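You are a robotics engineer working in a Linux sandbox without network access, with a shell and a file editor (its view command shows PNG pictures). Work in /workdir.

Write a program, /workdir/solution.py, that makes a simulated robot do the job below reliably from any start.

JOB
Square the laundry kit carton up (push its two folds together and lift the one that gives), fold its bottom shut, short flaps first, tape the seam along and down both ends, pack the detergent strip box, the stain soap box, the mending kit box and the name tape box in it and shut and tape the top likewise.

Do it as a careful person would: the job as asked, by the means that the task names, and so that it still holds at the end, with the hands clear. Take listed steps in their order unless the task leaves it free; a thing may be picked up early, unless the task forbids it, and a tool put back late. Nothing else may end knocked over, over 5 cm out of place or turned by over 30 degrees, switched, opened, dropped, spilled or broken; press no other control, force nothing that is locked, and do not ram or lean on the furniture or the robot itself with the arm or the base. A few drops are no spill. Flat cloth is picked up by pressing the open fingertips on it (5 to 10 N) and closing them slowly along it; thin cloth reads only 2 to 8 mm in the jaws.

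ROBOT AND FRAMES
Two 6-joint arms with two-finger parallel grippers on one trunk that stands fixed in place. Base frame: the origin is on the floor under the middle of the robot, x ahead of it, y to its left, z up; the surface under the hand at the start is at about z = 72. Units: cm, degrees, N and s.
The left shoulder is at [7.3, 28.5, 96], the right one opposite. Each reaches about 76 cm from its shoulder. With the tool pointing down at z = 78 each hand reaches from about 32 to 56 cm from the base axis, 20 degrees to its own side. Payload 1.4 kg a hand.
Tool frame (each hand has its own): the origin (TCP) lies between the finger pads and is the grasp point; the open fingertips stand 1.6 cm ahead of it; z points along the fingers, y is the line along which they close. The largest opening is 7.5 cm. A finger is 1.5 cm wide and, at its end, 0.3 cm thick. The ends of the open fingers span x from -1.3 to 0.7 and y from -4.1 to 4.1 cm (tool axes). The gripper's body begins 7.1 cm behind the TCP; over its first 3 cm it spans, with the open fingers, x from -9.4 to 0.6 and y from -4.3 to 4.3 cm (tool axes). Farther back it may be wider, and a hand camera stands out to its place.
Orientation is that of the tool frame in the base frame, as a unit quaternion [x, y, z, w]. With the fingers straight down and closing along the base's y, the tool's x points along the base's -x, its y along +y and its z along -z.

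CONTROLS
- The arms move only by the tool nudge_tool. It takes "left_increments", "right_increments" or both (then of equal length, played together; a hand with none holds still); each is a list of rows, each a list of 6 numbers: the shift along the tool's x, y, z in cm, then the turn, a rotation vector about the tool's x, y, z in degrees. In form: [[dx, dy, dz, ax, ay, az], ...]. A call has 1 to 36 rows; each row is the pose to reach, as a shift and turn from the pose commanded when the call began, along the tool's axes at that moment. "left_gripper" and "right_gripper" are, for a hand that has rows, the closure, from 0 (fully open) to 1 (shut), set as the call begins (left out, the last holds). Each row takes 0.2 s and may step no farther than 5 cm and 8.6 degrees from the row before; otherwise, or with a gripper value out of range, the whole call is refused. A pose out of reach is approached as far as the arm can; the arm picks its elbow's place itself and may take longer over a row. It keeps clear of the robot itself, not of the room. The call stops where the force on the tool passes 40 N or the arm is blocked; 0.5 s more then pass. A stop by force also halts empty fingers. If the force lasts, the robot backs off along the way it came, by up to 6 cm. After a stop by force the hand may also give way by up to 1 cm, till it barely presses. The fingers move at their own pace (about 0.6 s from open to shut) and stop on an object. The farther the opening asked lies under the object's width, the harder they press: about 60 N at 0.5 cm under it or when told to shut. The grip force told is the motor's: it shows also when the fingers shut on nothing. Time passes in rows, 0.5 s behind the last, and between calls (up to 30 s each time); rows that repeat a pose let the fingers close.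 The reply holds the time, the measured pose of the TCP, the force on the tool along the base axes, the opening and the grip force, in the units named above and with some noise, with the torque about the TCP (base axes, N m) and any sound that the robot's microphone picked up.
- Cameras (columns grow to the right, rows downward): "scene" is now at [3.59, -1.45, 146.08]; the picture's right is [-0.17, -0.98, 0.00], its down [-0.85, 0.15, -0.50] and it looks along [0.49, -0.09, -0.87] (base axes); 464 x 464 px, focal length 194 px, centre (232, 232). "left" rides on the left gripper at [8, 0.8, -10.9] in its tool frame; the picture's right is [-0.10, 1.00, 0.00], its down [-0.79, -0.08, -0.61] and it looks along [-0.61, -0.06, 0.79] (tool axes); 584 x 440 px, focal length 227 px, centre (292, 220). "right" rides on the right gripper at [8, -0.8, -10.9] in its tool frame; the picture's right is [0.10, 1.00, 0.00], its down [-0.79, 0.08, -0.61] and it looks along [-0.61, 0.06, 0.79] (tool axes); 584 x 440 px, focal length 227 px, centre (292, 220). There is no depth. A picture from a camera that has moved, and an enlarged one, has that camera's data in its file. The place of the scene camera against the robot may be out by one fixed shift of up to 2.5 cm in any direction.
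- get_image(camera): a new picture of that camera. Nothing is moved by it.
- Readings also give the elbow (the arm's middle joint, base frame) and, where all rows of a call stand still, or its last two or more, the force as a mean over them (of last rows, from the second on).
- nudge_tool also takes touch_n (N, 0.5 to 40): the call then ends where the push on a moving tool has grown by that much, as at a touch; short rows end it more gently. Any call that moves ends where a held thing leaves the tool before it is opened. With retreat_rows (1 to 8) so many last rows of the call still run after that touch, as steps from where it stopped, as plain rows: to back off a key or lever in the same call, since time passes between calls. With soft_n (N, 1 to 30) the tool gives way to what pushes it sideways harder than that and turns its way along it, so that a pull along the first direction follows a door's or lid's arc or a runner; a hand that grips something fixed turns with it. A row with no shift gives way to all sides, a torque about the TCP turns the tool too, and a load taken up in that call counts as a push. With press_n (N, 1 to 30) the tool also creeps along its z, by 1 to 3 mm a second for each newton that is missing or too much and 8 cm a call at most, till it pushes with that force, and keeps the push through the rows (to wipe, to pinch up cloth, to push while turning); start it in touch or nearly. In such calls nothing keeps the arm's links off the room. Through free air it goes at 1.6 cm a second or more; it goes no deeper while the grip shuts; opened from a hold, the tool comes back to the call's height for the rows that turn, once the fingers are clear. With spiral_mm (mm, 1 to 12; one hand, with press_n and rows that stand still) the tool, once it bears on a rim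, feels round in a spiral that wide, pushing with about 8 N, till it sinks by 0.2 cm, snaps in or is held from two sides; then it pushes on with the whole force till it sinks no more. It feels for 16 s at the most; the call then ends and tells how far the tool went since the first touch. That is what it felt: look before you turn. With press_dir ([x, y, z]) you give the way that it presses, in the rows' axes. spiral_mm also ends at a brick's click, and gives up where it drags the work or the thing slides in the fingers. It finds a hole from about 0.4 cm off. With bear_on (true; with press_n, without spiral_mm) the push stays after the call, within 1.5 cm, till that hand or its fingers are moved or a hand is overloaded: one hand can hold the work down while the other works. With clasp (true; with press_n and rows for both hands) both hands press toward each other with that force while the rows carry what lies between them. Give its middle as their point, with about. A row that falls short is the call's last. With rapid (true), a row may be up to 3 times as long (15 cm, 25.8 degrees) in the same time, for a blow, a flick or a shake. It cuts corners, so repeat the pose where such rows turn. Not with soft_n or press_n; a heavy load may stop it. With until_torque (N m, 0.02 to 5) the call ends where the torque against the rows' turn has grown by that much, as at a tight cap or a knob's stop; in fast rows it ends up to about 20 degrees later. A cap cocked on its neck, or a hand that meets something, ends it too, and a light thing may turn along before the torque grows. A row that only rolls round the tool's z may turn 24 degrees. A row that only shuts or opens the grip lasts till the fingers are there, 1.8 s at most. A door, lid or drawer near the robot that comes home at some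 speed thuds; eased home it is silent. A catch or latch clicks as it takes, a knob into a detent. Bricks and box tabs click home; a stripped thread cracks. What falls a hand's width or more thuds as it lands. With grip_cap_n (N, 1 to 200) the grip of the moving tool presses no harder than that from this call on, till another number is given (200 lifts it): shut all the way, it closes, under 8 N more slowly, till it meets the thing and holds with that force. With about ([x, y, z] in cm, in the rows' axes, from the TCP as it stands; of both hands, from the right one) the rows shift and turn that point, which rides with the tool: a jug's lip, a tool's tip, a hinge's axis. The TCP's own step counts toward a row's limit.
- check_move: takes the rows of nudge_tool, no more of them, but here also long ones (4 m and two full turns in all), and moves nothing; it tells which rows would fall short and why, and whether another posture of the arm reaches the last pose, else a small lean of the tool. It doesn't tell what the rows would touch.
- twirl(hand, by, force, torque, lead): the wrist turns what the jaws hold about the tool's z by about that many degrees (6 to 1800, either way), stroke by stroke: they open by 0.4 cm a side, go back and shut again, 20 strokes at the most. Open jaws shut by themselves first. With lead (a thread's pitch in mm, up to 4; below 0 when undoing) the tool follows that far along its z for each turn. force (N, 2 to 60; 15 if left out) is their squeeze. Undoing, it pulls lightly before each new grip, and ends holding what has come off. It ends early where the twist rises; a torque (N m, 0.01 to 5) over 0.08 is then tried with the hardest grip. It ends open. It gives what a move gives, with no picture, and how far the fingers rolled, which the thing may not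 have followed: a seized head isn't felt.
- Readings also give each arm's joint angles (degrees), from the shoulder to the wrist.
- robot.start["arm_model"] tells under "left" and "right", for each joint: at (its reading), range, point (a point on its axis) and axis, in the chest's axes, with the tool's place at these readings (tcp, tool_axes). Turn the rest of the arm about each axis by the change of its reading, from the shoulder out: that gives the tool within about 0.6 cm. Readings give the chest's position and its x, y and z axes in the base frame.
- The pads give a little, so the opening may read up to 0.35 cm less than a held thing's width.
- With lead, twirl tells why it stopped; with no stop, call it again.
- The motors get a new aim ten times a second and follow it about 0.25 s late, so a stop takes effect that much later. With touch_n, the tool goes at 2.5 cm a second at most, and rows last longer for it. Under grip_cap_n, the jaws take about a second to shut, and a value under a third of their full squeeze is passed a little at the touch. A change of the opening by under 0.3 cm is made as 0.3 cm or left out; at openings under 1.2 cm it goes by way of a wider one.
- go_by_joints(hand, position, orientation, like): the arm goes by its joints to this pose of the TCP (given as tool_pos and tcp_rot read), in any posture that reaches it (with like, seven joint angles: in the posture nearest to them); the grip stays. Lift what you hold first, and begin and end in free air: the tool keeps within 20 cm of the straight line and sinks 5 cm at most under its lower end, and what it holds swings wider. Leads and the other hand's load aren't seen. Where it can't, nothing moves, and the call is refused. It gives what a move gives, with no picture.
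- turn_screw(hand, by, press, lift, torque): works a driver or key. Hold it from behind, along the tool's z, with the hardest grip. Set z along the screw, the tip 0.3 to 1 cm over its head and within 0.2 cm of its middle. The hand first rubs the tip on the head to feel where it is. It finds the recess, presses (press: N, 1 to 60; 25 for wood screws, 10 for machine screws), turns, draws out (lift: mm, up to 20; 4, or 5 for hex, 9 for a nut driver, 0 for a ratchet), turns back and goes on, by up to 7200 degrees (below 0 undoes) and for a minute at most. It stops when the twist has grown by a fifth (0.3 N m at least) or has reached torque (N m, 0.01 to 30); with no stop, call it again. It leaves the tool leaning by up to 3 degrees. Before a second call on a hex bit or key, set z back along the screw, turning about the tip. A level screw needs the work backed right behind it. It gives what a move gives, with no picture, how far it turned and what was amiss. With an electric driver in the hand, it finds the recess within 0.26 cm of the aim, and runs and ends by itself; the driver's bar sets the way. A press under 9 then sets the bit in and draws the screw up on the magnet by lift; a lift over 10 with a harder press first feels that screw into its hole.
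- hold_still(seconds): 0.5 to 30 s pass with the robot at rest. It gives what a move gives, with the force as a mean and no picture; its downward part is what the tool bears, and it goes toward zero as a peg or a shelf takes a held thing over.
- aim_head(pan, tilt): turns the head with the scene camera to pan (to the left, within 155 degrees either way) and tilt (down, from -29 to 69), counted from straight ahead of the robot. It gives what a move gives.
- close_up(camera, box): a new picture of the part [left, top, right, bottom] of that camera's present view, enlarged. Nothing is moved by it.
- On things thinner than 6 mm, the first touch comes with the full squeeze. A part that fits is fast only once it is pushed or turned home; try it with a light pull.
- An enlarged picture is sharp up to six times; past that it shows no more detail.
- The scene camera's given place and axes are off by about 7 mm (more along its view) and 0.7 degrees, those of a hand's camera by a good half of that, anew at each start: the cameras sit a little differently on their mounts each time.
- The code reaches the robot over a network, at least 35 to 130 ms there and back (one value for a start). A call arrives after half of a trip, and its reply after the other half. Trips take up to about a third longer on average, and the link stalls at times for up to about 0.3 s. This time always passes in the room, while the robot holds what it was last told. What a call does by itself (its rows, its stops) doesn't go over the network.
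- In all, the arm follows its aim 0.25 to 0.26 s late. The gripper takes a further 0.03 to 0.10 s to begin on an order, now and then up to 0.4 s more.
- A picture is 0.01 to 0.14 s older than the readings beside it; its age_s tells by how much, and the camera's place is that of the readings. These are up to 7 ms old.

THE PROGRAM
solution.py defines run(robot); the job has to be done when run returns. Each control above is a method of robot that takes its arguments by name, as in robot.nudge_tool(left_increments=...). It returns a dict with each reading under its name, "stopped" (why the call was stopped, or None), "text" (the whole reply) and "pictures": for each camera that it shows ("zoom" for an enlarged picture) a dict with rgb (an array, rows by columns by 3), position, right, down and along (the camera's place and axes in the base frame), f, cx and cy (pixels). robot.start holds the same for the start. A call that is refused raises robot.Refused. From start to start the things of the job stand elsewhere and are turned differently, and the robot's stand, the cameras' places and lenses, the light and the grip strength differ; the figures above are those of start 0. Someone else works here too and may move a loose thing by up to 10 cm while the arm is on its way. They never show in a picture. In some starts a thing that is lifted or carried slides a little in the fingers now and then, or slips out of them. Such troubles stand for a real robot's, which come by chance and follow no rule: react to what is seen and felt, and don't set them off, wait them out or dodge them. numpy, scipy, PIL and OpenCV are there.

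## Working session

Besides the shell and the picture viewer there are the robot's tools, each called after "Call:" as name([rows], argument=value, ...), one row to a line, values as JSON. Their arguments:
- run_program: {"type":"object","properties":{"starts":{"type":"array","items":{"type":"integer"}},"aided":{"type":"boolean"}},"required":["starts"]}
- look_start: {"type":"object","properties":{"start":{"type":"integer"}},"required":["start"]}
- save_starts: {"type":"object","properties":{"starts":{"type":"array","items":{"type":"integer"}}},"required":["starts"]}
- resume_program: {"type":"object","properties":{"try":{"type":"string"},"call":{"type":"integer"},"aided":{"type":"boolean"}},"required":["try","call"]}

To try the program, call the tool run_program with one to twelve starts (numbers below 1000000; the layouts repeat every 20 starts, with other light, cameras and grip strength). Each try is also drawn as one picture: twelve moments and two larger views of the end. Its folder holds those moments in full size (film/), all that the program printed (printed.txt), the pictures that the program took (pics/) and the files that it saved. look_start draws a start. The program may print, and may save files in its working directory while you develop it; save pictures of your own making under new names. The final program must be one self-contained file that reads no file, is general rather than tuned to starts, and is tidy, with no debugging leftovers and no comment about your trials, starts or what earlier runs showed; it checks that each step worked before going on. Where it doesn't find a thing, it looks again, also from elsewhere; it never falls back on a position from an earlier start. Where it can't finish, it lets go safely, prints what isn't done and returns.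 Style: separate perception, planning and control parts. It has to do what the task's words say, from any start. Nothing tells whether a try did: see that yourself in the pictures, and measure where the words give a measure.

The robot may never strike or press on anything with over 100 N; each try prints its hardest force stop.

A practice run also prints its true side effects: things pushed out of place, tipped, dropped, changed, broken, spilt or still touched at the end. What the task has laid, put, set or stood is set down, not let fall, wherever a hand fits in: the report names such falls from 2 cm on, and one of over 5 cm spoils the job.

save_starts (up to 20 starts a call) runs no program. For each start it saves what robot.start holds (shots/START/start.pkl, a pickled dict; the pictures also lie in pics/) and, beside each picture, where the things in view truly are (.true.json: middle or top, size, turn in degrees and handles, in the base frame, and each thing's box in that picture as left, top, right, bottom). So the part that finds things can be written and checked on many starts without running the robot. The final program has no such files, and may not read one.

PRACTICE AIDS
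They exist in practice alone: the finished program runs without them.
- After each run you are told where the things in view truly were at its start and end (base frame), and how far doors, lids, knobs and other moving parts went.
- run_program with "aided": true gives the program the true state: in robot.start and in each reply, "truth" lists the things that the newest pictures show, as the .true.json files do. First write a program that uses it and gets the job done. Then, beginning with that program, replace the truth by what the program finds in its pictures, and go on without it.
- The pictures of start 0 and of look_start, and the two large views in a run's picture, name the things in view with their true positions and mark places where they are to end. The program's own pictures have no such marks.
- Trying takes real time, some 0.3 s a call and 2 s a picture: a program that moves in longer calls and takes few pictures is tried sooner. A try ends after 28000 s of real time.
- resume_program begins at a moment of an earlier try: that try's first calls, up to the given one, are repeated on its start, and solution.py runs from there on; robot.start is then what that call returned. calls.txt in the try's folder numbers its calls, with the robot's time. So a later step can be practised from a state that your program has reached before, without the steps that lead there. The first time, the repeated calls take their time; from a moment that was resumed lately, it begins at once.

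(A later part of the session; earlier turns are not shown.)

```bash
cd /workdir; cat lib/dbg.py lib/b_shapes.py lib/d_room.py; cat mkj; cat lib/x3.py lib/x4.py
```

```text
# ---- development aids (not part of the final program)
import pickle, time
np.set_printoptions(precision=2, suppress=True, linewidth=170)
_call, _play = Rig.call, Rig.play
Rig.n = 0; Rig.VERBOSE = False
def call(self, name, **kw):
    self.n += 1
    r = _call(self, name, **kw)
    self.truth = {t['name'].replace('laundry kit carton', 'c'): t for t in r.get('truth') or []} or getattr(self, 'truth', {})
    return r
def play(self, rows, grip, options):
    for side, way in rows.items():
        k = self.arms[side].kin; q = k.solve(np.array(way)); m = k.margin(q)
        if m.min() < 1.1: print('!! limit', side, q[m.argmin()].round())
    why = _play(self, rows, grip, options)
    if self.VERBOSE or (why and 'touch_n' not in options):
        s = f"#{self.n}"
        for side in rows:
            a = self.arms[side]
            F = inv(getattr(self, 'ref', np.eye(4))); pt = TIP; f = lambda v: ','.join(f'{x:.1f}' for x in v)
            s += f" {side[0].upper()} p={f(apply(F @ a.pose, pt))} c={f(apply(F @ a.aim, pt))} F={','.join(f'{x:.0f}' for x in F[:3, :3] @ a.force)}" + (f" w={a.width}" if a.width > .1 else '')
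        s += ''.join(f" {n.split()[1][0].upper()}{n.split()[2][0]}={t['now']:.0f}" for n, t in sorted(self.truth.items()) if 'now' in t and (n == 'c left wall' and abs(t['now'] - 90) > 3 or n.endswith('flap') and abs(t['now'] - self.__dict__.setdefault('was', {}).get(n, 0)) > 3 and not self.was.update({n: t['now']})))
        C = true_frame(self) if getattr(self, 'body', 0) else None
        if C is not None and self.body == 2: s += f" C={f(apply(F, C[:3, 3])[:2])}/{wrapped(heading(F[:3, :3] @ C[:3, 1]), 180):.0f}" + (f" tilt={math.degrees(math.acos(min(1, abs(C[2, 0])))):.0f}" if abs(C[2, 0]) < .999 else '')
        elif C is not None: s += f" C={f(C[:3, 3])} top={f(C[:3, 0])} tilt={math.degrees(math.asin(np.clip(C[2, 0], -1, 1))):.0f} seam={wrapped(heading(C[:3, 1]), 180):.0f}/{math.degrees(math.asin(np.clip(C[2, 1], -1, 1))):.0f}"
        print(s, self.reply.get('heard', ''), ('STOP ' + why[8:70]) if why else '')
    return why
Rig.call, Rig.play = call, play
_view_of = Cell.view_of
def view_of(self, camera, picture):
    v = _view_of(self, camera, picture); v.n = self.n
    name = f'v{self.n:03d}{camera[0]}'
    cv2.imwrite(name + '.png', v.rgb[..., ::-1])
    pickle.dump(dict(pic={k: x for k, x in picture.items() if k != 'rgb'}, T=v.T, clear=np.packbits(v.clear), cam=camera, truth=getattr(self, 'truth', {}), board=self.board and self.board.values,
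                     carton=self.carton and (self.carton.values, self.carton.stance), posture=getattr(v, 'posture', None), tag=getattr(self, 'tag', '')), open(name + '.pkl', 'wb'))
    return v
Cell.view_of = view_of
SKIP = ('steps', 'robot', 'lenses', 'reply', 'saved')
def flat(o):
    if isinstance(o, (Shape, Arm, Kinematics)): return ('obj', type(o).__name__, flat(o.__dict__))
    if isinstance(o, dict): return {k: flat(v) for k, v in o.items()}
    return o
def unflat(o):
    if isinstance(o, tuple) and len(o) == 3 and isinstance(o[0], str) and o[0] == 'obj':
        x = object.__new__(globals()[o[1]]); x.__dict__.update(unflat(o[2])); return x
    if isinstance(o, dict): return {k: unflat(v) for k, v in o.items()}
    return o
def mark(self, tag=''):
    self.saved = getattr(self, 'saved', {})
    self.saved[self.n] = pickle.dumps(flat({k: v for k, v in self.__dict__.items() if k not in SKIP + ('left', 'right')}))
    pickle.dump(self.saved, open('state.pkl', 'wb'))
def resumed(cls, robot):
    import glob, os
    best = []
    for f in [f for f in sorted(glob.glob('/workdir/runs/*/state.pkl'))[::-1] if int(f.split('/')[3].split('_')[0]) >= 75][:200]:
        for n, b in pickle.load(open(f, 'rb')).items():
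            arms = pickle.loads(b)['arms']
            best.append((round(sum(np.abs(a[2]['q'] - a[2]['offsets'] - np.array(robot.start[s + '_joint angles'])[Kinematics.USED]).sum() for s, a in arms.items()), 1), len(best), os.path.dirname(f), n))
    miss, _, d, n = min(best); print('resumed', d[-11:], n, miss)
    class R: start = pickle.load(open(f"/workdir/shots/{int(d.split('start')[1]) % 40}/start.pkl", 'rb'))
    g = cls(R); g.robot = robot; g.saved = pickle.load(open(d + '/state.pkl', 'rb'))
    g.__dict__.update(unflat(pickle.loads(g.saved[n]))); g.left, g.right = g.arms['left'], g.arms['right']
    for a in g.arms.values(): a.kin.range[2, 0] = Kinematics.STRETCHED + a.offsets[2]; [a.__dict__.setdefault(k, None) for k in ('astray', 'held', 'hold')]
    for k, v in g.packets.items(): g.packets[k] = Packet(v['x'], v['y'], v['yaw'], k)
    if 'left_tool_pos' in robot.start: g.reply = robot.start
    if miss > 3:
        for a in g.arms.values(): a.read(robot.start); a.astray = True
    return g
Cell.mark = mark
def true_frame(g):
    loc = {'front': [0, 0, -7.67], 'back': [0, 0, 7.67], 'left': [0, 11.15, 0], 'right': [0, -11.15, 0]}
    a, b = [], []
    for n, t in g.truth.items():
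        w = n.split()
        if n == 'c': a.append(loc['front']); b.append(t['centre'])
        elif w[0] == 'c' and w[-1] == 'wall': a.append(loc[w[1]]); b.append(t['centre'])
        elif w[0] == 'c' and w[-1] == 'flap':
            h = (5.05 if w[1] in ('front', 'back') else 4.65) * (1 if w[2] == 'top' else -1)
            a.append(np.add(loc[w[1]], [h, 0, 0])); b.append(t['pivot'])
    if len(a) < 3 or abs(g.truth.get('c left wall', {'now': 90})['now'] - 90) > 20: return None
    a, b = np.array(a, float), np.array(b, float)
    R = Rotation.align_vectors(b - b.mean(0), a - a.mean(0))[0].as_matrix()
    return pose(R, b.mean(0) - R @ a.mean(0))
def show(g, tag=''):
    C = true_frame(g); s = f"#{g.n} {g.reply['t']:.0f}s {tag}"
    if C is not None: s += f" {C[0, 3]:.0f},{C[1, 3]:.0f},{C[2, 3]:.0f}/{wrapped(heading(C[:3, 1]), 180):.0f}"
    for n, t in sorted(g.truth.items()):
        w = n.split()
        if 'now' in t and (n == 'c left wall' or (w[-1] == 'flap' and abs(t['now']) > 1.5)):
            if abs(t['now'] - g.__dict__.setdefault('shown', {}).get(n, 0)) > 2.5: s += f" {w[1][0].upper()}{w[2][0]}={t['now']:.0f}"; g.shown[n] = t['now']
    if g.carton: s += f" | {g.carton['x']:.0f},{g.carton['y']:.0f}/{wrapped(g.carton['yaw'], 180):.0f} " + ','.join(f'{g.carton[k]:.0f}' for k in ('spread',) + Carton.UPPER)
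    s += ' ' + ' '.join(sorted({w for h in g.heard for w in re.findall('rip|snap|thud|crack|click', h)})); g.heard = []
    print(s)
Cell.show = show
_fitted = fitted
def fitted(shape, views, *a, **k):
    r = _fitted(shape, views, *a, **k)
    if r[1] < 0.55 or Rig.VERBOSE: print('  fit', getattr(shape, 'name', type(shape).__name__)[:6], round(r[1], 2), len(views), getattr(shape, 'up', ''))
    return r
_ranked, _choose_pair = Cell.ranked, choose_pair
def plan(self, side, options, way, least=-0.5, **limits):
    _, left, choice, _ = self.ranked(side, options, way, **limits)[0]
    if left < 1 or Rig.VERBOSE: print('  plan', way.__qualname__.split('.')[1], side, round(left, 1), choice)
    if left < least: raise Failed(f'the {side} arm has no room for its next move')
    return choice
def choose_pair(*a, **k):
    r = _choose_pair(*a, **k)
    if r[0] < 1 or Rig.VERBOSE: print('  pair', round(r[0], 1), r[1:])
    return r
Cell.plan = plan
def steps(g, *names):
    for name in names:
        try: (getattr(g, name) if isinstance(name, str) else name)()
        except Failed as e: print('FAILED', e); g.show(); return False
        g.show(name if isinstance(name, str) else ''); g.mark()
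    return True
_move = Rig.move
Rig.SPLIT = False
def move(self, left=None, right=None, **k):
    n = max(len(w) if isinstance(w, list) else 1 for w in (left, right))
    if not Rig.SPLIT or n == 1 or k.get('spin') == 42: return _move(self, left, right, **k)
    for i in range(n):
        why = _move(self, *(w[min(i, len(w) - 1)] if isinstance(w, list) else w for w in (left, right)), **{**k, 'hold': k.get('hold', 0) * (i == n - 1)})
        if why: return why
Rig.move = move

_persist = Job.persist
def persist(self, step, *a):
    n = self.n
    try: return _persist(self, step, *a)
    finally:
      if self.n > max(n, getattr(self, 'last_shown', 0)) or step is self.steps[0][1]:
        self.n > getattr(self, 'last_shown', 0) and self.show(getattr(step, '__name__', '')[:6]); self.last_shown = self.n; self.left_steps = len(self.steps) - (step is self.steps[0][1]); self.mark()
Job.persist = persist
def go_on(robot, left=None):
    g = resumed(Job, robot); g.steps = g.steps[-(left or g.left_steps):]
    return g


# ======================================================================================
# The things of the job, as models made of boxes
# ======================================================================================

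BOARD_Z = 72.9
HALF = np.array([11.36, 7.86])    # half the carton's outer length and width
PLY, WALL, FLAP = 0.18, 5.05, 7.7  # half the card's thickness, half a wall's height, a flap's length
CORNERS = np.array(list(itertools.product((-1, 1), repeat=3)))


class Shape:
    """A thing with named parameters, the first three of which are its place and turn on the board."""
    COLOURS = ()
    SPACING = 1.2

    def __init__(self, x, y, yaw, **others):
        self.values = dict(x=x, y=y, yaw=yaw, **others)

    def __getitem__(self, name):
        return self.values[name]

    def changed(self, **values):
        twin = object.__new__(type(self))
        twin.__dict__.update(self.__dict__, values={**self.values, **values})
        return twin

    @property
    def foot(self):
        return level(self['x'], self['y'], self['yaw'], BOARD_Z)

    def parts(self):
        """The poses and half sizes of its boxes."""
        raise NotImplementedError

    def corners(self):
        T, half = self.parts()
        return ((CORNERS * half[:, None]) @ np.swapaxes(T[:, :3, :3], 1, 2) + T[:, None, :3, 3]).reshape(-1, 3)

    def rings(self):
        """Round outlines: (part, height over the part's middle, radius)."""
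        return []

    def bounds(self):
        """The pose and half sizes of an upright box round it."""
        corners = apply(inv(self.foot), self.corners())
        low, high = corners.min(0), corners.max(0)
        return self.foot @ pose(p=(low + high) / 2), (high - low) / 2


class Board(Shape):
    """The black face of the work board; x points away from the robot."""
    COLOURS = ('dark',)
    SPACING = 2.5

    def parts(self):
        return (self.foot @ pose(p=[0, 0, -0.01]))[None], np.array([[16.5, 43.5, 0.01]])


class Carton(Shape):
    """The carton. Its own x runs along the seams and its z along the tube, from the lower flaps to the upper ones.

    `stance` is 'lying' (on a long wall), 'stilts' (on its open lower flaps) or 'upright' (on the shut ones).
    `spread` is the angle between its walls; a flap's angle is 0 when open and 90 when shut."""
    name, COLOURS = 'carton', ('card',)
    UPPER, LOWER = ('short+', 'long+', 'short-', 'long-'), ('foot short+', 'foot long+', 'foot short-', 'foot long-')

    def __init__(self, x, y, yaw, stance, **angles):
        super().__init__(x, y, yaw, **{'spread': 90.0, **dict.fromkeys(self.UPPER + self.LOWER, 0.0), **angles})
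        self.stance = stance

    @property
    def frame(self):
        if self.stance == 'lying':
            return self.foot @ pose(rot(X, 90), [0, 0, 7.5 * sin(self['spread']) + 2 * PLY])
        return shifted(self.foot, Z * (WALL + (FLAP if self.stance == 'stilts' else PLY)))

    @property
    def rim(self):
        """The height of the upper long flaps' hinges over the board."""
        return self.frame[2, 3] + WALL - BOARD_Z

    def parts(self):
        c, s = cos(self['spread']), sin(self['spread'])
        middle = np.array([[11, 0, 0], [-7.5 * c, 7.5 * s, 0], [-11, 0, 0], [7.5 * c, -7.5 * s, 0]])
        out = np.array([[s, c, 0], [0, 1, 0], [-s, -c, 0], [0, -1, 0]])
        along, middle, up = np.cross(out, Z), middle + PLY * out, np.tile(Z, (4, 1))
        T = np.tile(np.eye(4), (3, 4, 1, 1))
        T[0, :, :3] = np.stack([along, out, up, middle], -1)
        for i, (names, end) in enumerate(((self.UPPER, 1), (self.LOWER, -1)), 1):
            angle = np.radians([self[name] for name in names])[:, None]
            way = end * up * np.cos(angle) - out * np.sin(angle)
            hinge = middle + end * up * np.array([[WALL - 0.4], [WALL]] * 2)
            T[i, :, :3] = np.stack([along, np.cross(way, along), way, hinge + way * FLAP / 2], -1)
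        half = [[7.6, PLY, WALL], [11.1, PLY, WALL]] * 2 + [[7.2, PLY, FLAP / 2], [10.7, PLY, FLAP / 2]] * 4
        return self.frame @ T.reshape(-1, 4, 4), np.array(half)


class Packet(Shape):
    """One of the small boxes; x runs along it, and `up` tells which of its length, width and height points up."""
    SPACING = 0.6
    KINDS = {'detergent strip box': ((12.0, 5.5, 2.8), 'teal'), 'stain soap box': ((8.5, 5.2, 3.0), 'yellow'),
             'mending kit box': ((8.0, 5.0, 2.2), 'red'), 'name tape box': ((9.0, 3.4, 2.4), 'blue')}

    def __init__(self, x, y, yaw, name, up=2):
        super().__init__(x, y, yaw)
        size, colour = self.KINDS[name]
        self.name, self.up, self.half, self.COLOURS = name, up, np.append(np.delete(size, up), size[up]) / 2, (colour,)

    def parts(self):
        return shifted(self.foot, Z * self.half[2])[None], self.half[None]


class Gun(Shape):
    """The tape gun on its side. The origin is under the roll's middle and x points from the handle to the roller."""
    name, COLOURS = 'tape gun', ('red', 'amber')
    SPACING = 0.8
    MIDDLE = 2.9
    ROLLER = np.array([10.7, -6.0, MIDDLE])
    HANDLE = np.array([-12.35, -2.6, MIDDLE])
    BALLS = np.array([[-17.5, -2.6, 2.9, 1.7], [-14, -2.6, 2.9, 1.7], [-10.5, -2.6, 2.9, 1.7], [-6, -3.5, 1, 2.2],
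                      [10.7, -6, 1.5, 1.6], [10.7, -6, 4.3, 1.6], [5, -4, 1.2, 2.5], [5, -4, 4.3, 2.0], [9.5, -3, 2.9, 2]] +
                     [[3 * cos(a), 3 * sin(a), 2.9, 3.4] for a in range(0, 360, 60)])

    def parts(self):
        T = np.array([self.foot @ pose(p=self.HANDLE), self.foot @ pose(p=[0, 0, self.MIDDLE])])
        return T, np.array([[6.4, 1.15, 1.3], [3.9, 3.9, 2.4]])

    def rings(self):
        return [(1, 2.45, 5.45), (1, 2.5, 3.8)]


# ======================================================================================
# Planning: free space and routes
# ======================================================================================

class Block:
    """An obstacle: a box with a pose and half sizes."""

    def __init__(self, T, half):
        self.T, self.back, self.half = T, inv(T), np.asarray(half, float)

    def distance(self, balls):
        d = np.abs(apply(self.back, balls[..., :3])) - self.half
        outside = np.sqrt((np.maximum(d, 0) ** 2).sum(-1))
        return (outside + np.minimum(d.max(-1), 0) - balls[..., 3]).min(-1)


class Cluster:
    """An obstacle made of balls."""

    def __init__(self, balls):
        self.balls = balls

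    def distance(self, balls):
        p, q = balls[..., :3], self.balls[:, :3]
        d = np.sqrt(np.maximum((p * p).sum(-1)[..., None] + (q * q).sum(-1) - 2 * p @ q.T, 0))
        return ((d - self.balls[:, 3]).min(-1) - balls[..., 3]).min(-1)


def apart(a, b):
    """The least distance between two sets of balls, posture by posture."""
    d = np.linalg.norm(a[..., :, None, :3] - b[..., None, :, :3], axis=-1)
    return (d - a[..., :, None, 3] - b[..., None, :, 3]).min((-1, -2))


PLATFORM = Block(pose(p=[3.25, 0, 86.9]), [12.5, 42.0, 3.0])
MAST = Block(pose(p=[0, 0, 120]), [4, 4, 31])


def fences(board, margin=0.0):
    """The arms stay over the board: clear of the walls off its ends and of what stands behind it."""
    slope = pose(rot(Y, 17), [19.5, 0, 0]) @ pose(p=[20, 0, 10])
    return [Block(board @ pose(p=[0, 106, 30]), [150, 50 + margin, 100]), Block(board @ pose(p=[0, -106, 30]), [150, 50 + margin, 100]),
            Block(board @ slope, [20, 34, 18])]


def room(kin, q, opening=0.0, avoid=(), touch=(), load=None):
    """For postures, the least of: cm to any obstacle, and fifths of the degrees to a joint limit.

    The fingers' ends and the load may meet the board and what is named in `touch`."""
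    balls = kin.balls(q, opening, load)
    bulk = balls[..., FINGER_ENDS:balls.shape[-2] - (0 if load is None else len(load)), :]
    least = np.minimum(kin.margin(q) / 5, (bulk[..., 2] - bulk[..., 3]).min(-1) - BOARD_Z + 1)
    for obstacle in (PLATFORM, MAST, *avoid):
        least = np.minimum(least, obstacle.distance(balls))
    for obstacle in touch:
        least = np.minimum(least, obstacle.distance(bulk) + 1)
    return least


def route(kin, start, goal, opening, avoid, load=None, wanted=3.0):
    """Postures through which an arm gets from start to goal in straight lines of its joints, and the room left."""
    ends = room(kin, np.array([start, goal]), opening, avoid, load=load)
    reach = np.array([0.7, 0.6, 0.5, 0.35, 0.35, 0.2])

    def rate(ways, steps):
        s = np.linspace(0, 1, steps + 1)[1:, None]
        q = np.concatenate([ways[:, i, None] * (1 - s) + ways[:, i + 1, None] * s for i in range(ways.shape[1] - 1)], 1)
        away = [np.linalg.norm((q - end) * reach, axis=-1) for end in (start, goal)]
        needed = np.minimum(wanted, np.minimum(*(e - 0.3 + 0.25 * np.maximum(d - 3, 0) for e, d in zip(ends, away))))
        lack = (needed - room(kin, q, opening, avoid, load=load)).max(1)
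        return lack, np.linalg.norm(np.diff(ways, axis=1) * reach, axis=-1).sum(1)

    best = straight = np.linspace(start, goal, 4)
    (lack,), (length,) = rate(best[None], 10)
    if lack <= 0:
        return best[::3], wanted
    chance = np.random.default_rng(0)
    for spread in (0.5, 1.0, 1.0, 1.6, 0, 0):
        ways = np.tile(best, (60, 1, 1))
        if lack > 0 and spread:
            shake = (chance.normal(size=(60, 1, 6)) + chance.normal(size=(60, 2, 6)) * 0.6) * [14, 16, 16, 20, 14, 22]
            ways[:, 1:3] = np.clip(best[1:3] + shake * spread, kin.range[:, 0] + 16, kin.range[:, 1] - 16)
        else:
            ways += (straight - best) * chance.uniform(size=ways.shape) ** 3
        lacks, lengths = rate(ways, 10)
        costs = np.maximum(lacks, 0) * 60 + lengths
        i = np.argmin(costs)
        if costs[i] < max(lack, 0) * 60 + length:
            best, lack, length = ways[i], lacks[i], lengths[i]
    return best, wanted - max(lack, 0)


def variants(*axes):
    """All combinations of some lists of values, each with a cost that grows with how late its values are listed."""
    return [(0.2 * sum(i for i, _ in combination), tuple(value for _, value in combination))
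            for combination in itertools.product(*map(enumerate, axes))]


def choose(kin, options, poses_of, opening=0.0, avoid=(), touch=(), load=None, enough=4.0):
    """Options (cost, choice) with their merit and postures, best first; merit is the room left less the cost."""
    q = kin.solve(np.array([poses_of(*choice) for _, choice in options]))
    merit = np.full(len(options), -99.0)
    able = kin.margin(q).min(1) > -10
    if able.any():
        merit[able] = np.minimum(room(kin, q[able], opening, avoid, touch, load).min(1), enough)
    order = np.argsort(np.array([cost for cost, _ in options]) - merit)
    return [(merit[i] - options[i][0], merit[i], options[i][1], q[i]) for i in order]


def choose_pair(kins, ranked, opening=0.0, keep=14):
    """Of both hands' ranked options, the two that leave the most room, also to each other."""
    heads = [[(merit, left, choice, kin.balls(q, opening)) for merit, left, choice, q in options[:keep]]
             for kin, options in zip(kins, ranked)]
    pairs = []
    for a, b in itertools.product(*heads):
        free = apart(a[3], b[3]).min() - 0.5
        pairs.append((min(a[0], b[0], free) + 0.2 * (a[0] + b[0]), min(a[1], b[1], free), a[2], b[2]))
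    return max(pairs, key=lambda pair: pair[0])[1:]


def vantages(kin, mount, lens, points, avoid, near=22.0, far=42.0, steep=60.0):
    """Postures from which a hand's camera sees some points, and how good each is; `lens` is a view of that camera."""
    chance, n = np.random.default_rng(1), 9000
    azimuth, roll = chance.uniform(0, 2 * np.pi, (2, n, 1))
    rise, distance = np.radians(chance.uniform(30, 89, (n, 1))), chance.uniform(near, far, (n, 1))
    ray = np.hstack([np.cos(azimuth) * np.cos(rise), np.sin(azimuth) * np.cos(rise), -np.sin(rise)])
    side = unit(np.cross(ray, Z))
    side = side * np.cos(roll) + np.cross(ray, side) * np.sin(roll)
    T = np.tile(np.eye(4), (n, 1, 1))
    T[:, :3, :3] = np.stack([np.cross(side, ray), side, ray], -1) @ Rotation.from_rotvec(Y * chance.uniform(0.2, 0.45, (n, 1))).as_matrix()
    T[:, :3, 3] = points.mean(0) - ray * distance - T[:, :3, :3] @ mount[:3, 3]
    q = kin.solve(T)
    able = np.flatnonzero(kin.margin(q) > 10)
    able = able[room(kin, q[able], OPEN, avoid) > 2] if len(able) else able
    seen = np.array([np.mean(lens.look_up(lens.clear, lens.project(points, eye)) *
                             ~hidden(eye[:3, 3], points, PLATFORM.T[None], PLATFORM.half[None] + 1)) for eye in T[able] @ mount])
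    merit = 10 * seen - 0.05 * np.abs(np.degrees(rise[able, 0]) - steep) - 0.04 * distance[able, 0]
    return q[able], merit + (np.minimum(room(kin, q[able], OPEN, avoid), 4.5) if len(able) else 0)
#!/bin/bash
cd /workdir; ./mk a_ b_ c_ d_ e_ f_ g_ h_ i_ j_ k_ m_ dbg ${1:-x4}
def run(robot):
    g=go_on(robot,7); p=g.work_place()
    g.shift_to(*p, g.carton['yaw'] + wrapped(-26 - g.carton['yaw'], 180)); g.show(); g.mark()
    Rig.VERBOSE=True; g.ref=g.seam(); g.body=2
    steps(g,g.flare_longs,lambda: g.fold_shorts(False))
    g.view('scene')
def run(robot):
    import builtins, sys
    log = open('log.txt', 'w'); say = builtins.print; last = []
    def quiet(*a, **k):
        say(*a, file=log, flush=True); last.append(' '.join(map(str, a))[:150])
    globals()['print'] = quiet
    try: Job(robot).work()
    finally: say('\n'.join(last[-2:]))
```

```bash
cd /workdir; cat lib/h_turn.py lib/i_flaps.py
```

```text
class Pinch:
    """One of two fingertips that carry the carton between them.

    `stages` lists the carton's motion so far and the hand's turn (a rotation vector), which it follows in part."""

    def __init__(self, arm, point, normal, stages, height):
        self.arm, self.point, self.normal, self.stages, self.height = arm, point, normal, stages, height
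        self.toward = heading(-stages[len(stages) // 2][0][:3, :3] @ normal)
        self.azimuth = heading(point - [*arm.kin.base, 0])

    def pose(self, yaw, lean, veer, share, stage=0, out=0.0, up=0.0, force=0.0):
        motion, turn = self.stages[stage]
        normal = motion[:3, :3] @ self.normal
        R = spun(share * turn * Z) @ spun(turn * (1, 1, 0)) @ leant(self.azimuth + yaw, lean, self.toward + veer)
        T = tip_at(R, apply(motion, self.point) + normal * (bulge(R, -normal, self.height) + out) + up * Z)
        return self.arm.kin.straining(T, -force * normal) if force else T

    def task(self, leans, veers, shares):
        options, last = [], len(self.stages) - 1
        for cost, choice in variants((0, 30, -30, 60, -60, 90, -90), leans, veers, shares):
            off = [apply(self.pose(*choice, k), TIP) - apply(self.stages[k][0], self.point) for k in (0, last)]
            options.append((0.5 * cost + 2.5 * max(0.0, np.linalg.norm(off, axis=1).max() - 0.9), choice))
        return options, lambda *c: [self.pose(*c, 0, 3, 5), *(self.pose(*c, k) for k in range(0, last + 1, 2)), self.pose(*c, last, 3, 5)]


HANGING = 35.0  # the tube's tilt when it hangs from a hinge of its roof


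class Turning(Squaring):
    """Moving the carton about, standing it up and turning it over."""

    def clearance(self, carton):
        """How far a carton would be from the other things, the platform and from overhanging the board."""
        T, half = carton.bounds()
        grid = np.array(list(itertools.product(np.linspace(-1, 1, 7), np.linspace(-1, 1, 7), (-0.95, -0.3, 0.4, 1))))
        balls = np.column_stack([apply(T, grid * half), np.zeros(len(grid))])
        over = np.abs(apply(inv(self.board.foot), balls[:, :3])[:, 0]).max() - 16.5
        return min(4.0 - over, *(obstacle.distance(balls) for obstacle in [PLATFORM, *self.obstacles([self.carton])]))

    def work_place(self):
        """Where the carton is worked on: within reach of both arms, with room to spin it."""
        def merit(place):
            spinning = min(self.clearance(Carton(*place, yaw, 'stilts')) for yaw in range(0, 180, 30))
            return min(spinning, 3.0) - 0.12 * np.linalg.norm((place - WORK_PLACE) * (2, 1))

        return max((apply(self.board.foot, [x, y, 0])[:2] for x in np.linspace(-3, 3, 5) for y in np.linspace(-10, 10, 9)), key=merit)

    def leftward(self, point):
        """The direction in which two hands best face each other across a point."""
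        return unit(unit([*(self.left.kin.base - point[:2]), 0]) - unit([*(self.right.kin.base - point[:2]), 0]))

    def plan_carry(self, points, stages, height, *options):
        """The room left, and both hands' pinches with their choices, for taking two opposite points through stages."""
        normal = unit(points[0] - points[1])
        way = 1 if (stages[len(stages) // 2][0][:3, :3] @ normal) @ self.leftward(points.mean(0)) > 0 else -1
        pinches = [Pinch(arm, point, sign * normal, stages, height)
                   for arm, point, sign in zip(self.arms.values(), points[::way], (way, -way))]
        left, *choices = self.rank_both(*(pinch.task(*options) for pinch in pinches), but=[self.carton])
        return left, pinches, choices

    def carry(self, pinches, choices, squeeze):
        """Close two fingertips on the carton, take it through their stages and let go."""
        def poses(*where):
            return [pinch.pose(*choice, *where) for pinch, choice in zip(pinches, choices)]

        last = len(pinches[0].stages) - 1
        self.go_both(*poses(0, 3, 5), 0.0)
        self.confirm(self.carton)
        self.move(*poses(0, 2.5), speed=10)
        self.servo(*poses(0, 0.8), tries=1, speed=6)
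        self.move(*poses(0, 0, 0, squeeze), speed=4, hold=1)
        ways = zip(*(poses(k, 0, 0, squeeze) for k in range(1, last + 1)))
        if self.move(*map(list, ways), speed=6, spin=22, hold=2):
            away = unit(self.left.tip - self.right.tip)
            self.move(*([shifted(arm.pose, 3 * arm.way * away + up * Z) for up in (0, 5)] for arm in self.arms.values()), speed=8)
        else:
            self.move(*poses(last, 1.5), speed=4)
            self.move(*poses(last, 3, 5), speed=12)

    def plan_shift(self, start, goal):
        """The best plan for carrying the standing carton from start to goal."""
        turn, plans = goal['yaw'] - start['yaw'], []
        stages = [(level(*(start.foot[:2, 3] * (1 - s) + goal.foot[:2, 3] * s), start['yaw'] + turn * s, BOARD_Z + up) @ inv(start.foot),
                   Z * turn * (s - 0.5)) for s, up in zip((0, 0.02, 0.25, 0.5, 0.75, 0.98, 1), (0, 0.7, 0.7, 0.7, 0.7, 0.7, 0))]
        rise = start.bounds()[1][2] * 2 - start.rim
        for axis in (0, 1):
            normal = start.foot[:3, axis]
            if abs(stages[3][0][:3, :3] @ normal @ self.leftward(goal.foot[:3, 3])) > 0.45:
                points = start.foot[:3, 3] + (start.rim - 3) * Z + np.outer((1, -1), normal * HALF[axis])
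                plans.append(self.plan_carry(points, stages, 3 + rise, (38, 28, 50), (0, 30, -30), (0.6, 0.9, 0.3)))
        return max(plans, key=lambda plan: plan[0], default=(-99, None, None))

    def shift_to(self, x, y, yaw, within=(2.5, 9.0)):
        """Carry the standing carton to a place, stage by stage; `yaw` less the present one is the whole turn."""
        for _ in range(6):
            start = self.carton
            turn = yaw - start['yaw']
            if math.dist((x, y), (start['x'], start['y'])) < within[0] and abs(turn) < within[1]:
                return
            whole = 1 / math.ceil(max(abs(turn), 1) / 100)
            for share in (whole, 0.7 * whole, 0.45 * whole):
                step = start.changed(x=x, y=y, yaw=start['yaw'] + share * turn)
                left, pinches, choices = self.plan_shift(start, step)
                if left > 0:
                    break
            else:
                raise Failed('the hands cannot shift the carton')
            self.carry(pinches, choices, 5.0 if self.packets else 8.0)
            self.find_carton(step, 5, 20)
        raise Failed('the carton does not get to its place')

    def plan_tipping(self, toward, place, turn, pinch, reach, height, roll=56.0):
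        """A plan for tipping the carton toward a heading so that it ends at a place, turned a little.

        It tips about the foot edge `reach` ahead of its middle; `pinch` is how far ahead of that middle and how high
        the short walls are held, and `height` how high its middle stands."""
        start = level(self.carton['x'], self.carton['y'], toward, BOARD_Z)
        edge, middle, stages = np.array([reach, 0, 0]), np.array([0, 0, height]), []
        down = level(*place, toward + turn, BOARD_Z) @ pose(p=[-height, 0, 0])
        landing = apply(down, rot(Y, roll) @ (middle - edge))
        for angle, s, up in ((0, 0, 0), (0.15 * roll, 0.1, 0.6), (0.4 * roll, 0.3, 1), (0.7 * roll, 0.6, 1), (roll, 1, 1),
                             (roll, 1, -0.2), (0.7 * roll + 27, 1, -0.3), (0.35 * roll + 58, 1, -0.3), (90, 1, -0.1)):
            R = rot(Z, toward + turn * s) @ rot(Y, angle)
            foot = down[:3, 3] if s == 1 else apply(start, middle) * (1 - s) + landing * s - R @ (middle - edge)
            motion = pose(R, [*foot[:2], BOARD_Z + up]) @ pose(p=-edge) @ inv(start)
            stages.append((motion, R[:, 1] * (min(angle, roll) - roll / 2) + Z * turn * (s - 0.5)))
        points = apply(start, [[pinch[0], side * HALF[0], pinch[1]] for side in (1, -1)])
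        return self.plan_carry(points, stages, 12, (55, 45, 65, 35), (0, 20, -20, 40, -40), (0.6,))

    def turn_over(self, place):
        """Tip the carton from its stilts onto a long wall, and on to its shut end."""
        lower, upper = dict.fromkeys(Carton.LOWER, 90), dict.fromkeys(Carton.UPPER, 90)
        for _ in range(5):
            if self.carton.stance == 'upright':
                return
            if self.carton.stance == 'stilts':
                self.shift_to(*place, self.carton['yaw'] + wrapped(heading(self.leftward(place)) - self.carton['yaw'], 180), (5, 15))
                ways, tipping = (self.carton['yaw'] - 90, self.carton['yaw'] + 90), ((-5, 14), HALF[1], WALL + FLAP)
            else:
                ways, tipping = (self.carton['yaw'] - 90,), ((-3.2, 12), WALL + PLY, HALF[1])
            turn = np.clip(wrapped(heading(self.leftward(place)) - self.carton['yaw'], 180), -20, 20)
            plans = {toward: self.plan_tipping(toward, place, turn, *tipping) for toward in ways}
            toward = max(plans, key=lambda toward: plans[toward][0])
            print('  tip', {round(k): round(v[0], 1) for k, v in plans.items()})
            if plans[toward][0] < -0.5:
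                raise Failed('the hands cannot tip the carton')
            self.carry(*plans[toward][1:], 8.0)
            yaw = toward + turn + 90
            stances = [Carton(*place, yaw, 'lying', **upper), Carton(*place, yaw, 'upright', **lower), Carton(*place, yaw, 'stilts', **upper)]
            self.find_stance(stances[self.carton.stance == 'lying':] + stances[:self.carton.stance == 'lying'])

    def raising(self, place, toward):
        """The poses of the lying tube's middle as it is lifted by its near end, swung round and pivoted upright."""
        lying, reach = self.carton, WALL + FLAP

        def tilted(edge, yaw, tilt, up=0.0):
            return level(*edge, yaw, BOARD_Z + up) @ pose(rot(Y, tilt)) @ pose(p=[-reach, 0, HALF[1]])

        yaw, edge = lying['yaw'] - 90, place - HALF[1] * rot(Z, toward)[:2, 0]
        start = tilted(lying.foot[:2, 3] + reach * rot(Z, yaw)[:2, 0], yaw, 0)
        hanging, stages = tilted(edge, toward, HANGING, 1.5), [start]
        for s, tilt, up in ((0, 16, 0), (0, HANGING, 1.5), (0.33, HANGING, 1.5), (0.67, HANGING, 1.5)):
            T = tilted((0, 0), yaw + wrapped(toward - yaw) * s, tilt, up)
            T[:2, 3] = start[:2, 3] * (1 - s) + hanging[:2, 3] * s
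            stages.append(T)
        return stages + [hanging] + [tilted(edge, toward, tilt) for tilt in np.linspace(HANGING, 90, 7)]

    def stand_up(self, place):
        """Take the lying tube by the roof's near flap, let it hang, and pivot it upright on its far end."""
        lying, plans = self.carton, []
        stages = {toward: self.raising(place, toward) for toward in (-80, -72, -90, 70, 80)}
        hull = np.array(list(itertools.product(np.linspace(-1, 1, 9), np.linspace(-1, 1, 5), (-1, 1)))) * [WALL + FLAP, *HALF]
        hulls = {toward: np.column_stack([np.vstack([apply(T, hull) for T in way]), np.zeros(len(way) * len(hull))])
                 for toward, way in stages.items()}
        free = {toward: min(obstacle.distance(balls) for obstacle in [PLATFORM, *self.obstacles([lying])]) for toward, balls in hulls.items()}

        def way(along, veer, roll, bend, toward):
            z, y = rot(Z, veer) @ X, Z * roll
            grip = pose(np.column_stack([np.cross(y, z), y, z]), [-WALL - FLAP + 2.4, along, HALF[1] - PLY])
            start, bends = stages[toward][0], [bend, bend - 6] + [24] * 5 + [22, 20, 17, 14, 11, 8]
            bent = start @ shifted(turned(grip, Y, bend, grip[:3, 3]), 0.8 * Z)
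            held = [T @ turned(grip, Y, angle, [-WALL, 0, HALF[1]]) for T, angle in zip(stages[toward], bends)]
            return [shifted(bent, -4.5 * start[:3, 0] + 3.5 * Z), bent, *held, shifted(held[-1], 4 * Z)]

        for side, arm in self.arms.items():
            options = variants(np.array([3, 0, 5.5, -3]) * arm.way, np.array([35, 50, 20, 62, 0]) * -arm.way, (1, -1), (30, 37, 44), stages)
            options = [(0.5 * cost + 0.03 * choice[3] + max(0.0, 2 - free[choice[4]]), choice) for cost, choice in options]
            plans.append((*self.ranked(side, options, way, 5.0, but=[lying])[0][:3], side))
        _, left, choice, side = max(plans, key=lambda plan: plan[0])
        print('  stand', side, round(left, 1), np.array(choice), round(free[choice[4]], 1))
        if left < -0.5:
            raise Failed('no hand can stand the carton up')
        arm, poses = self.arms[side], way(*choice)
        self.make_way(self.other(side).side, np.vstack([*arm.kin.balls(arm.kin.solve(np.array(poses)), OPEN), hulls[choice[4]][::3]]))
        self.go(side, poses[0], 5.0)
        self.confirm(lying)
        self.move(**{side: [shifted(poses[1], -2.5 * stages[choice[4]][0][:3, 0]), poses[1]]}, speed=8)
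        self.move(**{side: poses[2]}, speed=3, grip={side: 0.0}, hold=2)
        self.move(**{side: poses[3:8]}, speed=8, spin=25, hold=3)
        self.move(**{side: shifted(poses[8], -2.5 * Z)}, speed=1.5, touch_n=4)
        low = np.clip(arm.aim[2, 3] - poses[8][2, 3], -2.5, 1.0) - 0.15
        self.move(**{side: [shifted(T, low * Z * k) for T, k in zip(poses[9:-1], (1, 1, 0.9, 0.7, 0.4, 0))]}, speed=5)
        self.move(**{side: shifted(arm.aim, -2 * Z)}, speed=2, touch_n=4)
        self.move(**{side: arm.aim}, grip={side: 4.0}, hold=3)
        self.move(**{side: shifted(arm.aim, 7 * Z)}, speed=10)
        self.find_stance([Carton(*place, choice[4] - 90, 'stilts'), lying, lying.changed(x=place[0], y=place[1], yaw=choice[4] + 90)], spread=6)
        if self.carton.stance == 'lying':
            raise Upset('the carton has fallen back')


class Folding(Turning):
    """Folding the upper flaps of the standing carton shut, each hand from its own side of the seam."""
    # A fingertip's ways: how far out from the middle and how high over the rim, the tool's lean and the push in N.
    FLARE = ((8.3, 10.0, 36), (8.6, 5.8, 36), (12.0, 5.6, 35), (14.2, 4.8, 33), (15.5, 3.7, 31), (12.5, 6.0, 34), (12.0, 11.0, 36))
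    SPLAY = ((4.4, 10.5, 42), (4.4, 6.0, 42), (7.3, 5.7, 42), (9.0, 5.2, 42), (10.2, 4.6, 42), (6.5, 6.0, 42), (6.5, 11.0, 42))
    SHORT = ((11.2, 5.7, 35), (9.7, 5.2, 33), (8.2, 4.3, 31), (7.0, 2.9, 28), (6.3, 1.2, 26),
             (6.6, -2.0, 22, -1), (7.3, -3.4, 18, -2), (8.3, -4.1, 15, -3), (9.0, -4.5, 13, -4), (9.5, -4.7, 12, -5))
    LONG = ((12.0, 11.0, 34), (11.3, 6.3, 28), (8.8, 6.0, 26), (7.4, 5.5, 28), (6.0, 4.9, 32), (4.6, 4.2, 38), (3.4, 2.8, 44), (2.9, 0.6, 46))

    def seam(self, carton=None):
        """A frame in the middle of the carton's rim, x along the seam and away from the robot."""
        carton = carton or self.carton
        return level(carton['x'], carton['y'], wrapped(carton['yaw'] + 20, 180) - 20, BOARD_Z + carton.rim)

    def plan_flaps(self, options, steps, at, touch=(), sides=('left', 'right')):
        """For each hand, what gives its poses for some steps; `at(arm, *choice, *step)` is a hand's pose."""
        arms = [self.arms[side] for side in sides]
        tasks = [(options, lambda *c, arm=arm: [at(arm, *c, *step[:3]) for step in steps]) for arm in arms]
        if len(arms) == 2:
            choices = self.plan_both(*tasks, but=[self.carton], touch=touch)
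        else:
            choices = [self.plan(*sides, *tasks[0], -2.0, but=[self.carton], avoid=[Cluster(self.other(*sides).balls())])]
        return [lambda *steps, arm=arm, c=c: [at(arm, *c, *step) for step in steps] for arm, c in zip(arms, choices)]

    def plan_shorts(self, steps):
        S, (T, half) = self.seam(), self.carton.changed(**{'long+': -12, 'long-': -12}).parts()
        squaring = np.clip(0.17 * (90 - self.carton['spread']), -2.5, 2.5)

        def at(arm, yaw, tilt, out, height, lean, push=0.0, down=0.0):
            R = rot(Y, tilt * arm.way) @ tool_down(-arm.way * yaw, lean)
            tip = [-arm.way * out, arm.way * np.interp(height, (-3.5, 1, 4.5, 5.7), (2.8, 0, squaring, squaring - 0.8)), height - 0.4]
            return arm.kin.straining(S @ tip_at(R, tip), push * arm.way * S[:3, 0] - down * Z)

        return self.plan_flaps(variants((85, 72, 98, 60), (0, 7, -7, 14)), steps, at, [Block(T[i], half[i]) for i in (5, 7)])

    def over_long(self, arm, yaw, along, out, height, lean, push=0.0, down=0.0):
        S = self.seam()
        T = S @ tip_at(tool_down(-arm.way * yaw, lean), [along, arm.way * out, height])
        return arm.kin.straining(T, -push * arm.way * S[:3, 1] - down * Z)

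    def plan_longs(self, steps):
        return self.plan_flaps(variants((80, 65, 95, 50), (0, -2, 2)), steps, self.over_long)

    def approach(self, left, right, steps):
        """Bring both fingertips over the carton and down to where they begin their push."""
        self.go_both(*left(steps[0]), *right(steps[0]), 0.0)
        self.confirm(self.carton)
        self.move(*left(steps[1]), *right(steps[1]), speed=8)

    def flare(self, plan, steps, seconds):
        """Bend two opposite flaps outward."""
        left, right = plan(steps)
        self.approach(left, right, steps)
        self.march(left(*steps[2:5]), right(*steps[2:5]))
        self.wait(seconds)
        self.move(left(*steps[5:]), right(*steps[5:]), speed=8)

    def flare_longs(self):
        """Take the long flaps out of the short ones' way."""
        self.flare(self.plan_longs, self.SPLAY, 3)
        self.carton = self.carton.changed(**{'long+': -12, 'long-': -12})

    def open_wide(self):
        """Flare all four flaps, to let a hand in between them."""
        self.flare_longs()
        self.flare(self.plan_shorts, self.FLARE, 5)
        self.find_flaps(-28, -12)

    def give_way(self):
        """Take both fingertips off flaps that do not fold."""
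        away = unit((self.left.tip - self.right.tip) * (1, 1, 0))
        self.move(*([shifted(arm.pose, arm.way * out * away + up * Z) for out, up in ((0.5, 0), (3, 1.5), (3, 9))] for arm in self.arms.values()), speed=8)
        return False

    def fold_shorts(self, packed):
        """Fold the short flaps far past the level, so that they stay there; False if they jam.

        In the packed carton the far one goes only as far as the goods, and is held there for longer."""
        out = 13.4 + FLAP * sin(max(0.0, -self.carton['short+'], -self.carton['short-']))
        start = (out + 0.4, 10.0, 36), (out, 5.8 - 0.2 * (out - 13.4), 36)
        left, right = self.plan_shorts(start + self.SHORT)
        self.approach(left, right, start)
        self.servo(*left(start[1]), *right(start[1]), tries=1)
        if not self.march(left(*self.SHORT[:5]), right(*self.SHORT[:5])):
            return self.give_way()
        if packed:
            self.move(right=right(*self.SHORT[5:7]), speed=2, touch_n=6)
            self.move(right=shifted(self.right.aim, -0.7 * Z), speed=2)
        if not self.move(left(*self.SHORT[5:]), None if packed else right(*self.SHORT[5:]), speed=3, hold=2, touch_n=24):
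            for _ in range(1 + 2 * packed):
                self.wait(20)
        leaving = (7.4, -3.0, 19), (7.0, 0, 25), (7.0, 4, 30), (7.0, 11, 40)
        ways = [way(leaving[int(arm.tip[2] - self.seam()[2, 3] > -2.7)], *leaving[1:]) for arm, way in ((self.left, left), (self.right, right))]
        self.move(*ways, speed=7)
        return True

    def fold_longs(self):
        """Fold both long flaps at once and press their creases; False if they are held up by the short ones."""
        left, right = self.plan_longs(self.LONG)
        self.approach(left, right, self.LONG)
        if not self.march(left(*self.LONG[2:7]), right(*self.LONG[2:7])):
            return self.give_way()
        self.move(left(*self.LONG[7:]), right(*self.LONG[7:]), speed=4)
        self.move(left((2.9, 0.4, 46, 0, 10)), right((2.9, 0.4, 46, 0, 10)), speed=2)
        self.wait(20)
        leaving = (3.3, 2.6, 44), (5, 6, 44), (9, 12, 40)
        self.move(left(*leaving), right(*leaving), speed=8)
        return True

    def find_flaps(self, short, long, span=4.0, turn=10.0):
        """Find the carton, whose upper flaps are expected at about these angles, and the angles that they have."""
        expected = self.carton.changed(spread=90, **dict(zip(Carton.UPPER, (short, long) * 2)))
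        views = self.watch(expected)
        carton = search(expected, views, span, turn, 1.0)[0]
        for _ in range(2):
            for part, name in ((5, 'long+'), (7, 'long-')):
                carton = scan(carton, name, np.arange(-35, 92, 5), views, [part])
            for part, name in ((4, 'short+'), (6, 'short-')):
                carton = scan(carton, name, np.arange(95, -50, -5), views, [part])
            free = [name for name in Carton.UPPER if name[0] == 'l' or carton[name] < 70] + ['spread'] * (carton.stance == 'stilts' and long < 20)
            carton, rating = fitted(carton, views, 1.5, 5, self.loose([self.carton]), **dict.fromkeys(free, 6))
        self.carton = carton
        if rating < 0.5:
            self.find_carton(carton, **dict.fromkeys(free, 6))

    def fold_shut(self, packed):
        """Fold the short flaps and then the long ones."""
        place = self.work_place()
        for attempt in range(4):
            self.shift_to(*place, self.carton['yaw'] + wrapped(-26 - self.carton['yaw'], 180), (5, 14))
            if attempt or max(self.carton['long+'], self.carton['long-']) > -4:
                self.flare_longs()
            if not self.fold_shorts(packed):
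                self.find_flaps(0, -12)
                continue
            self.find_flaps(90, 52 if self.fold_longs() else 0)
            if min(self.carton['long+'], self.carton['long-']) > 35 and min(self.carton['short+'], self.carton['short-']) > 60:
                return
        raise Failed('the flaps do not fold shut')
```

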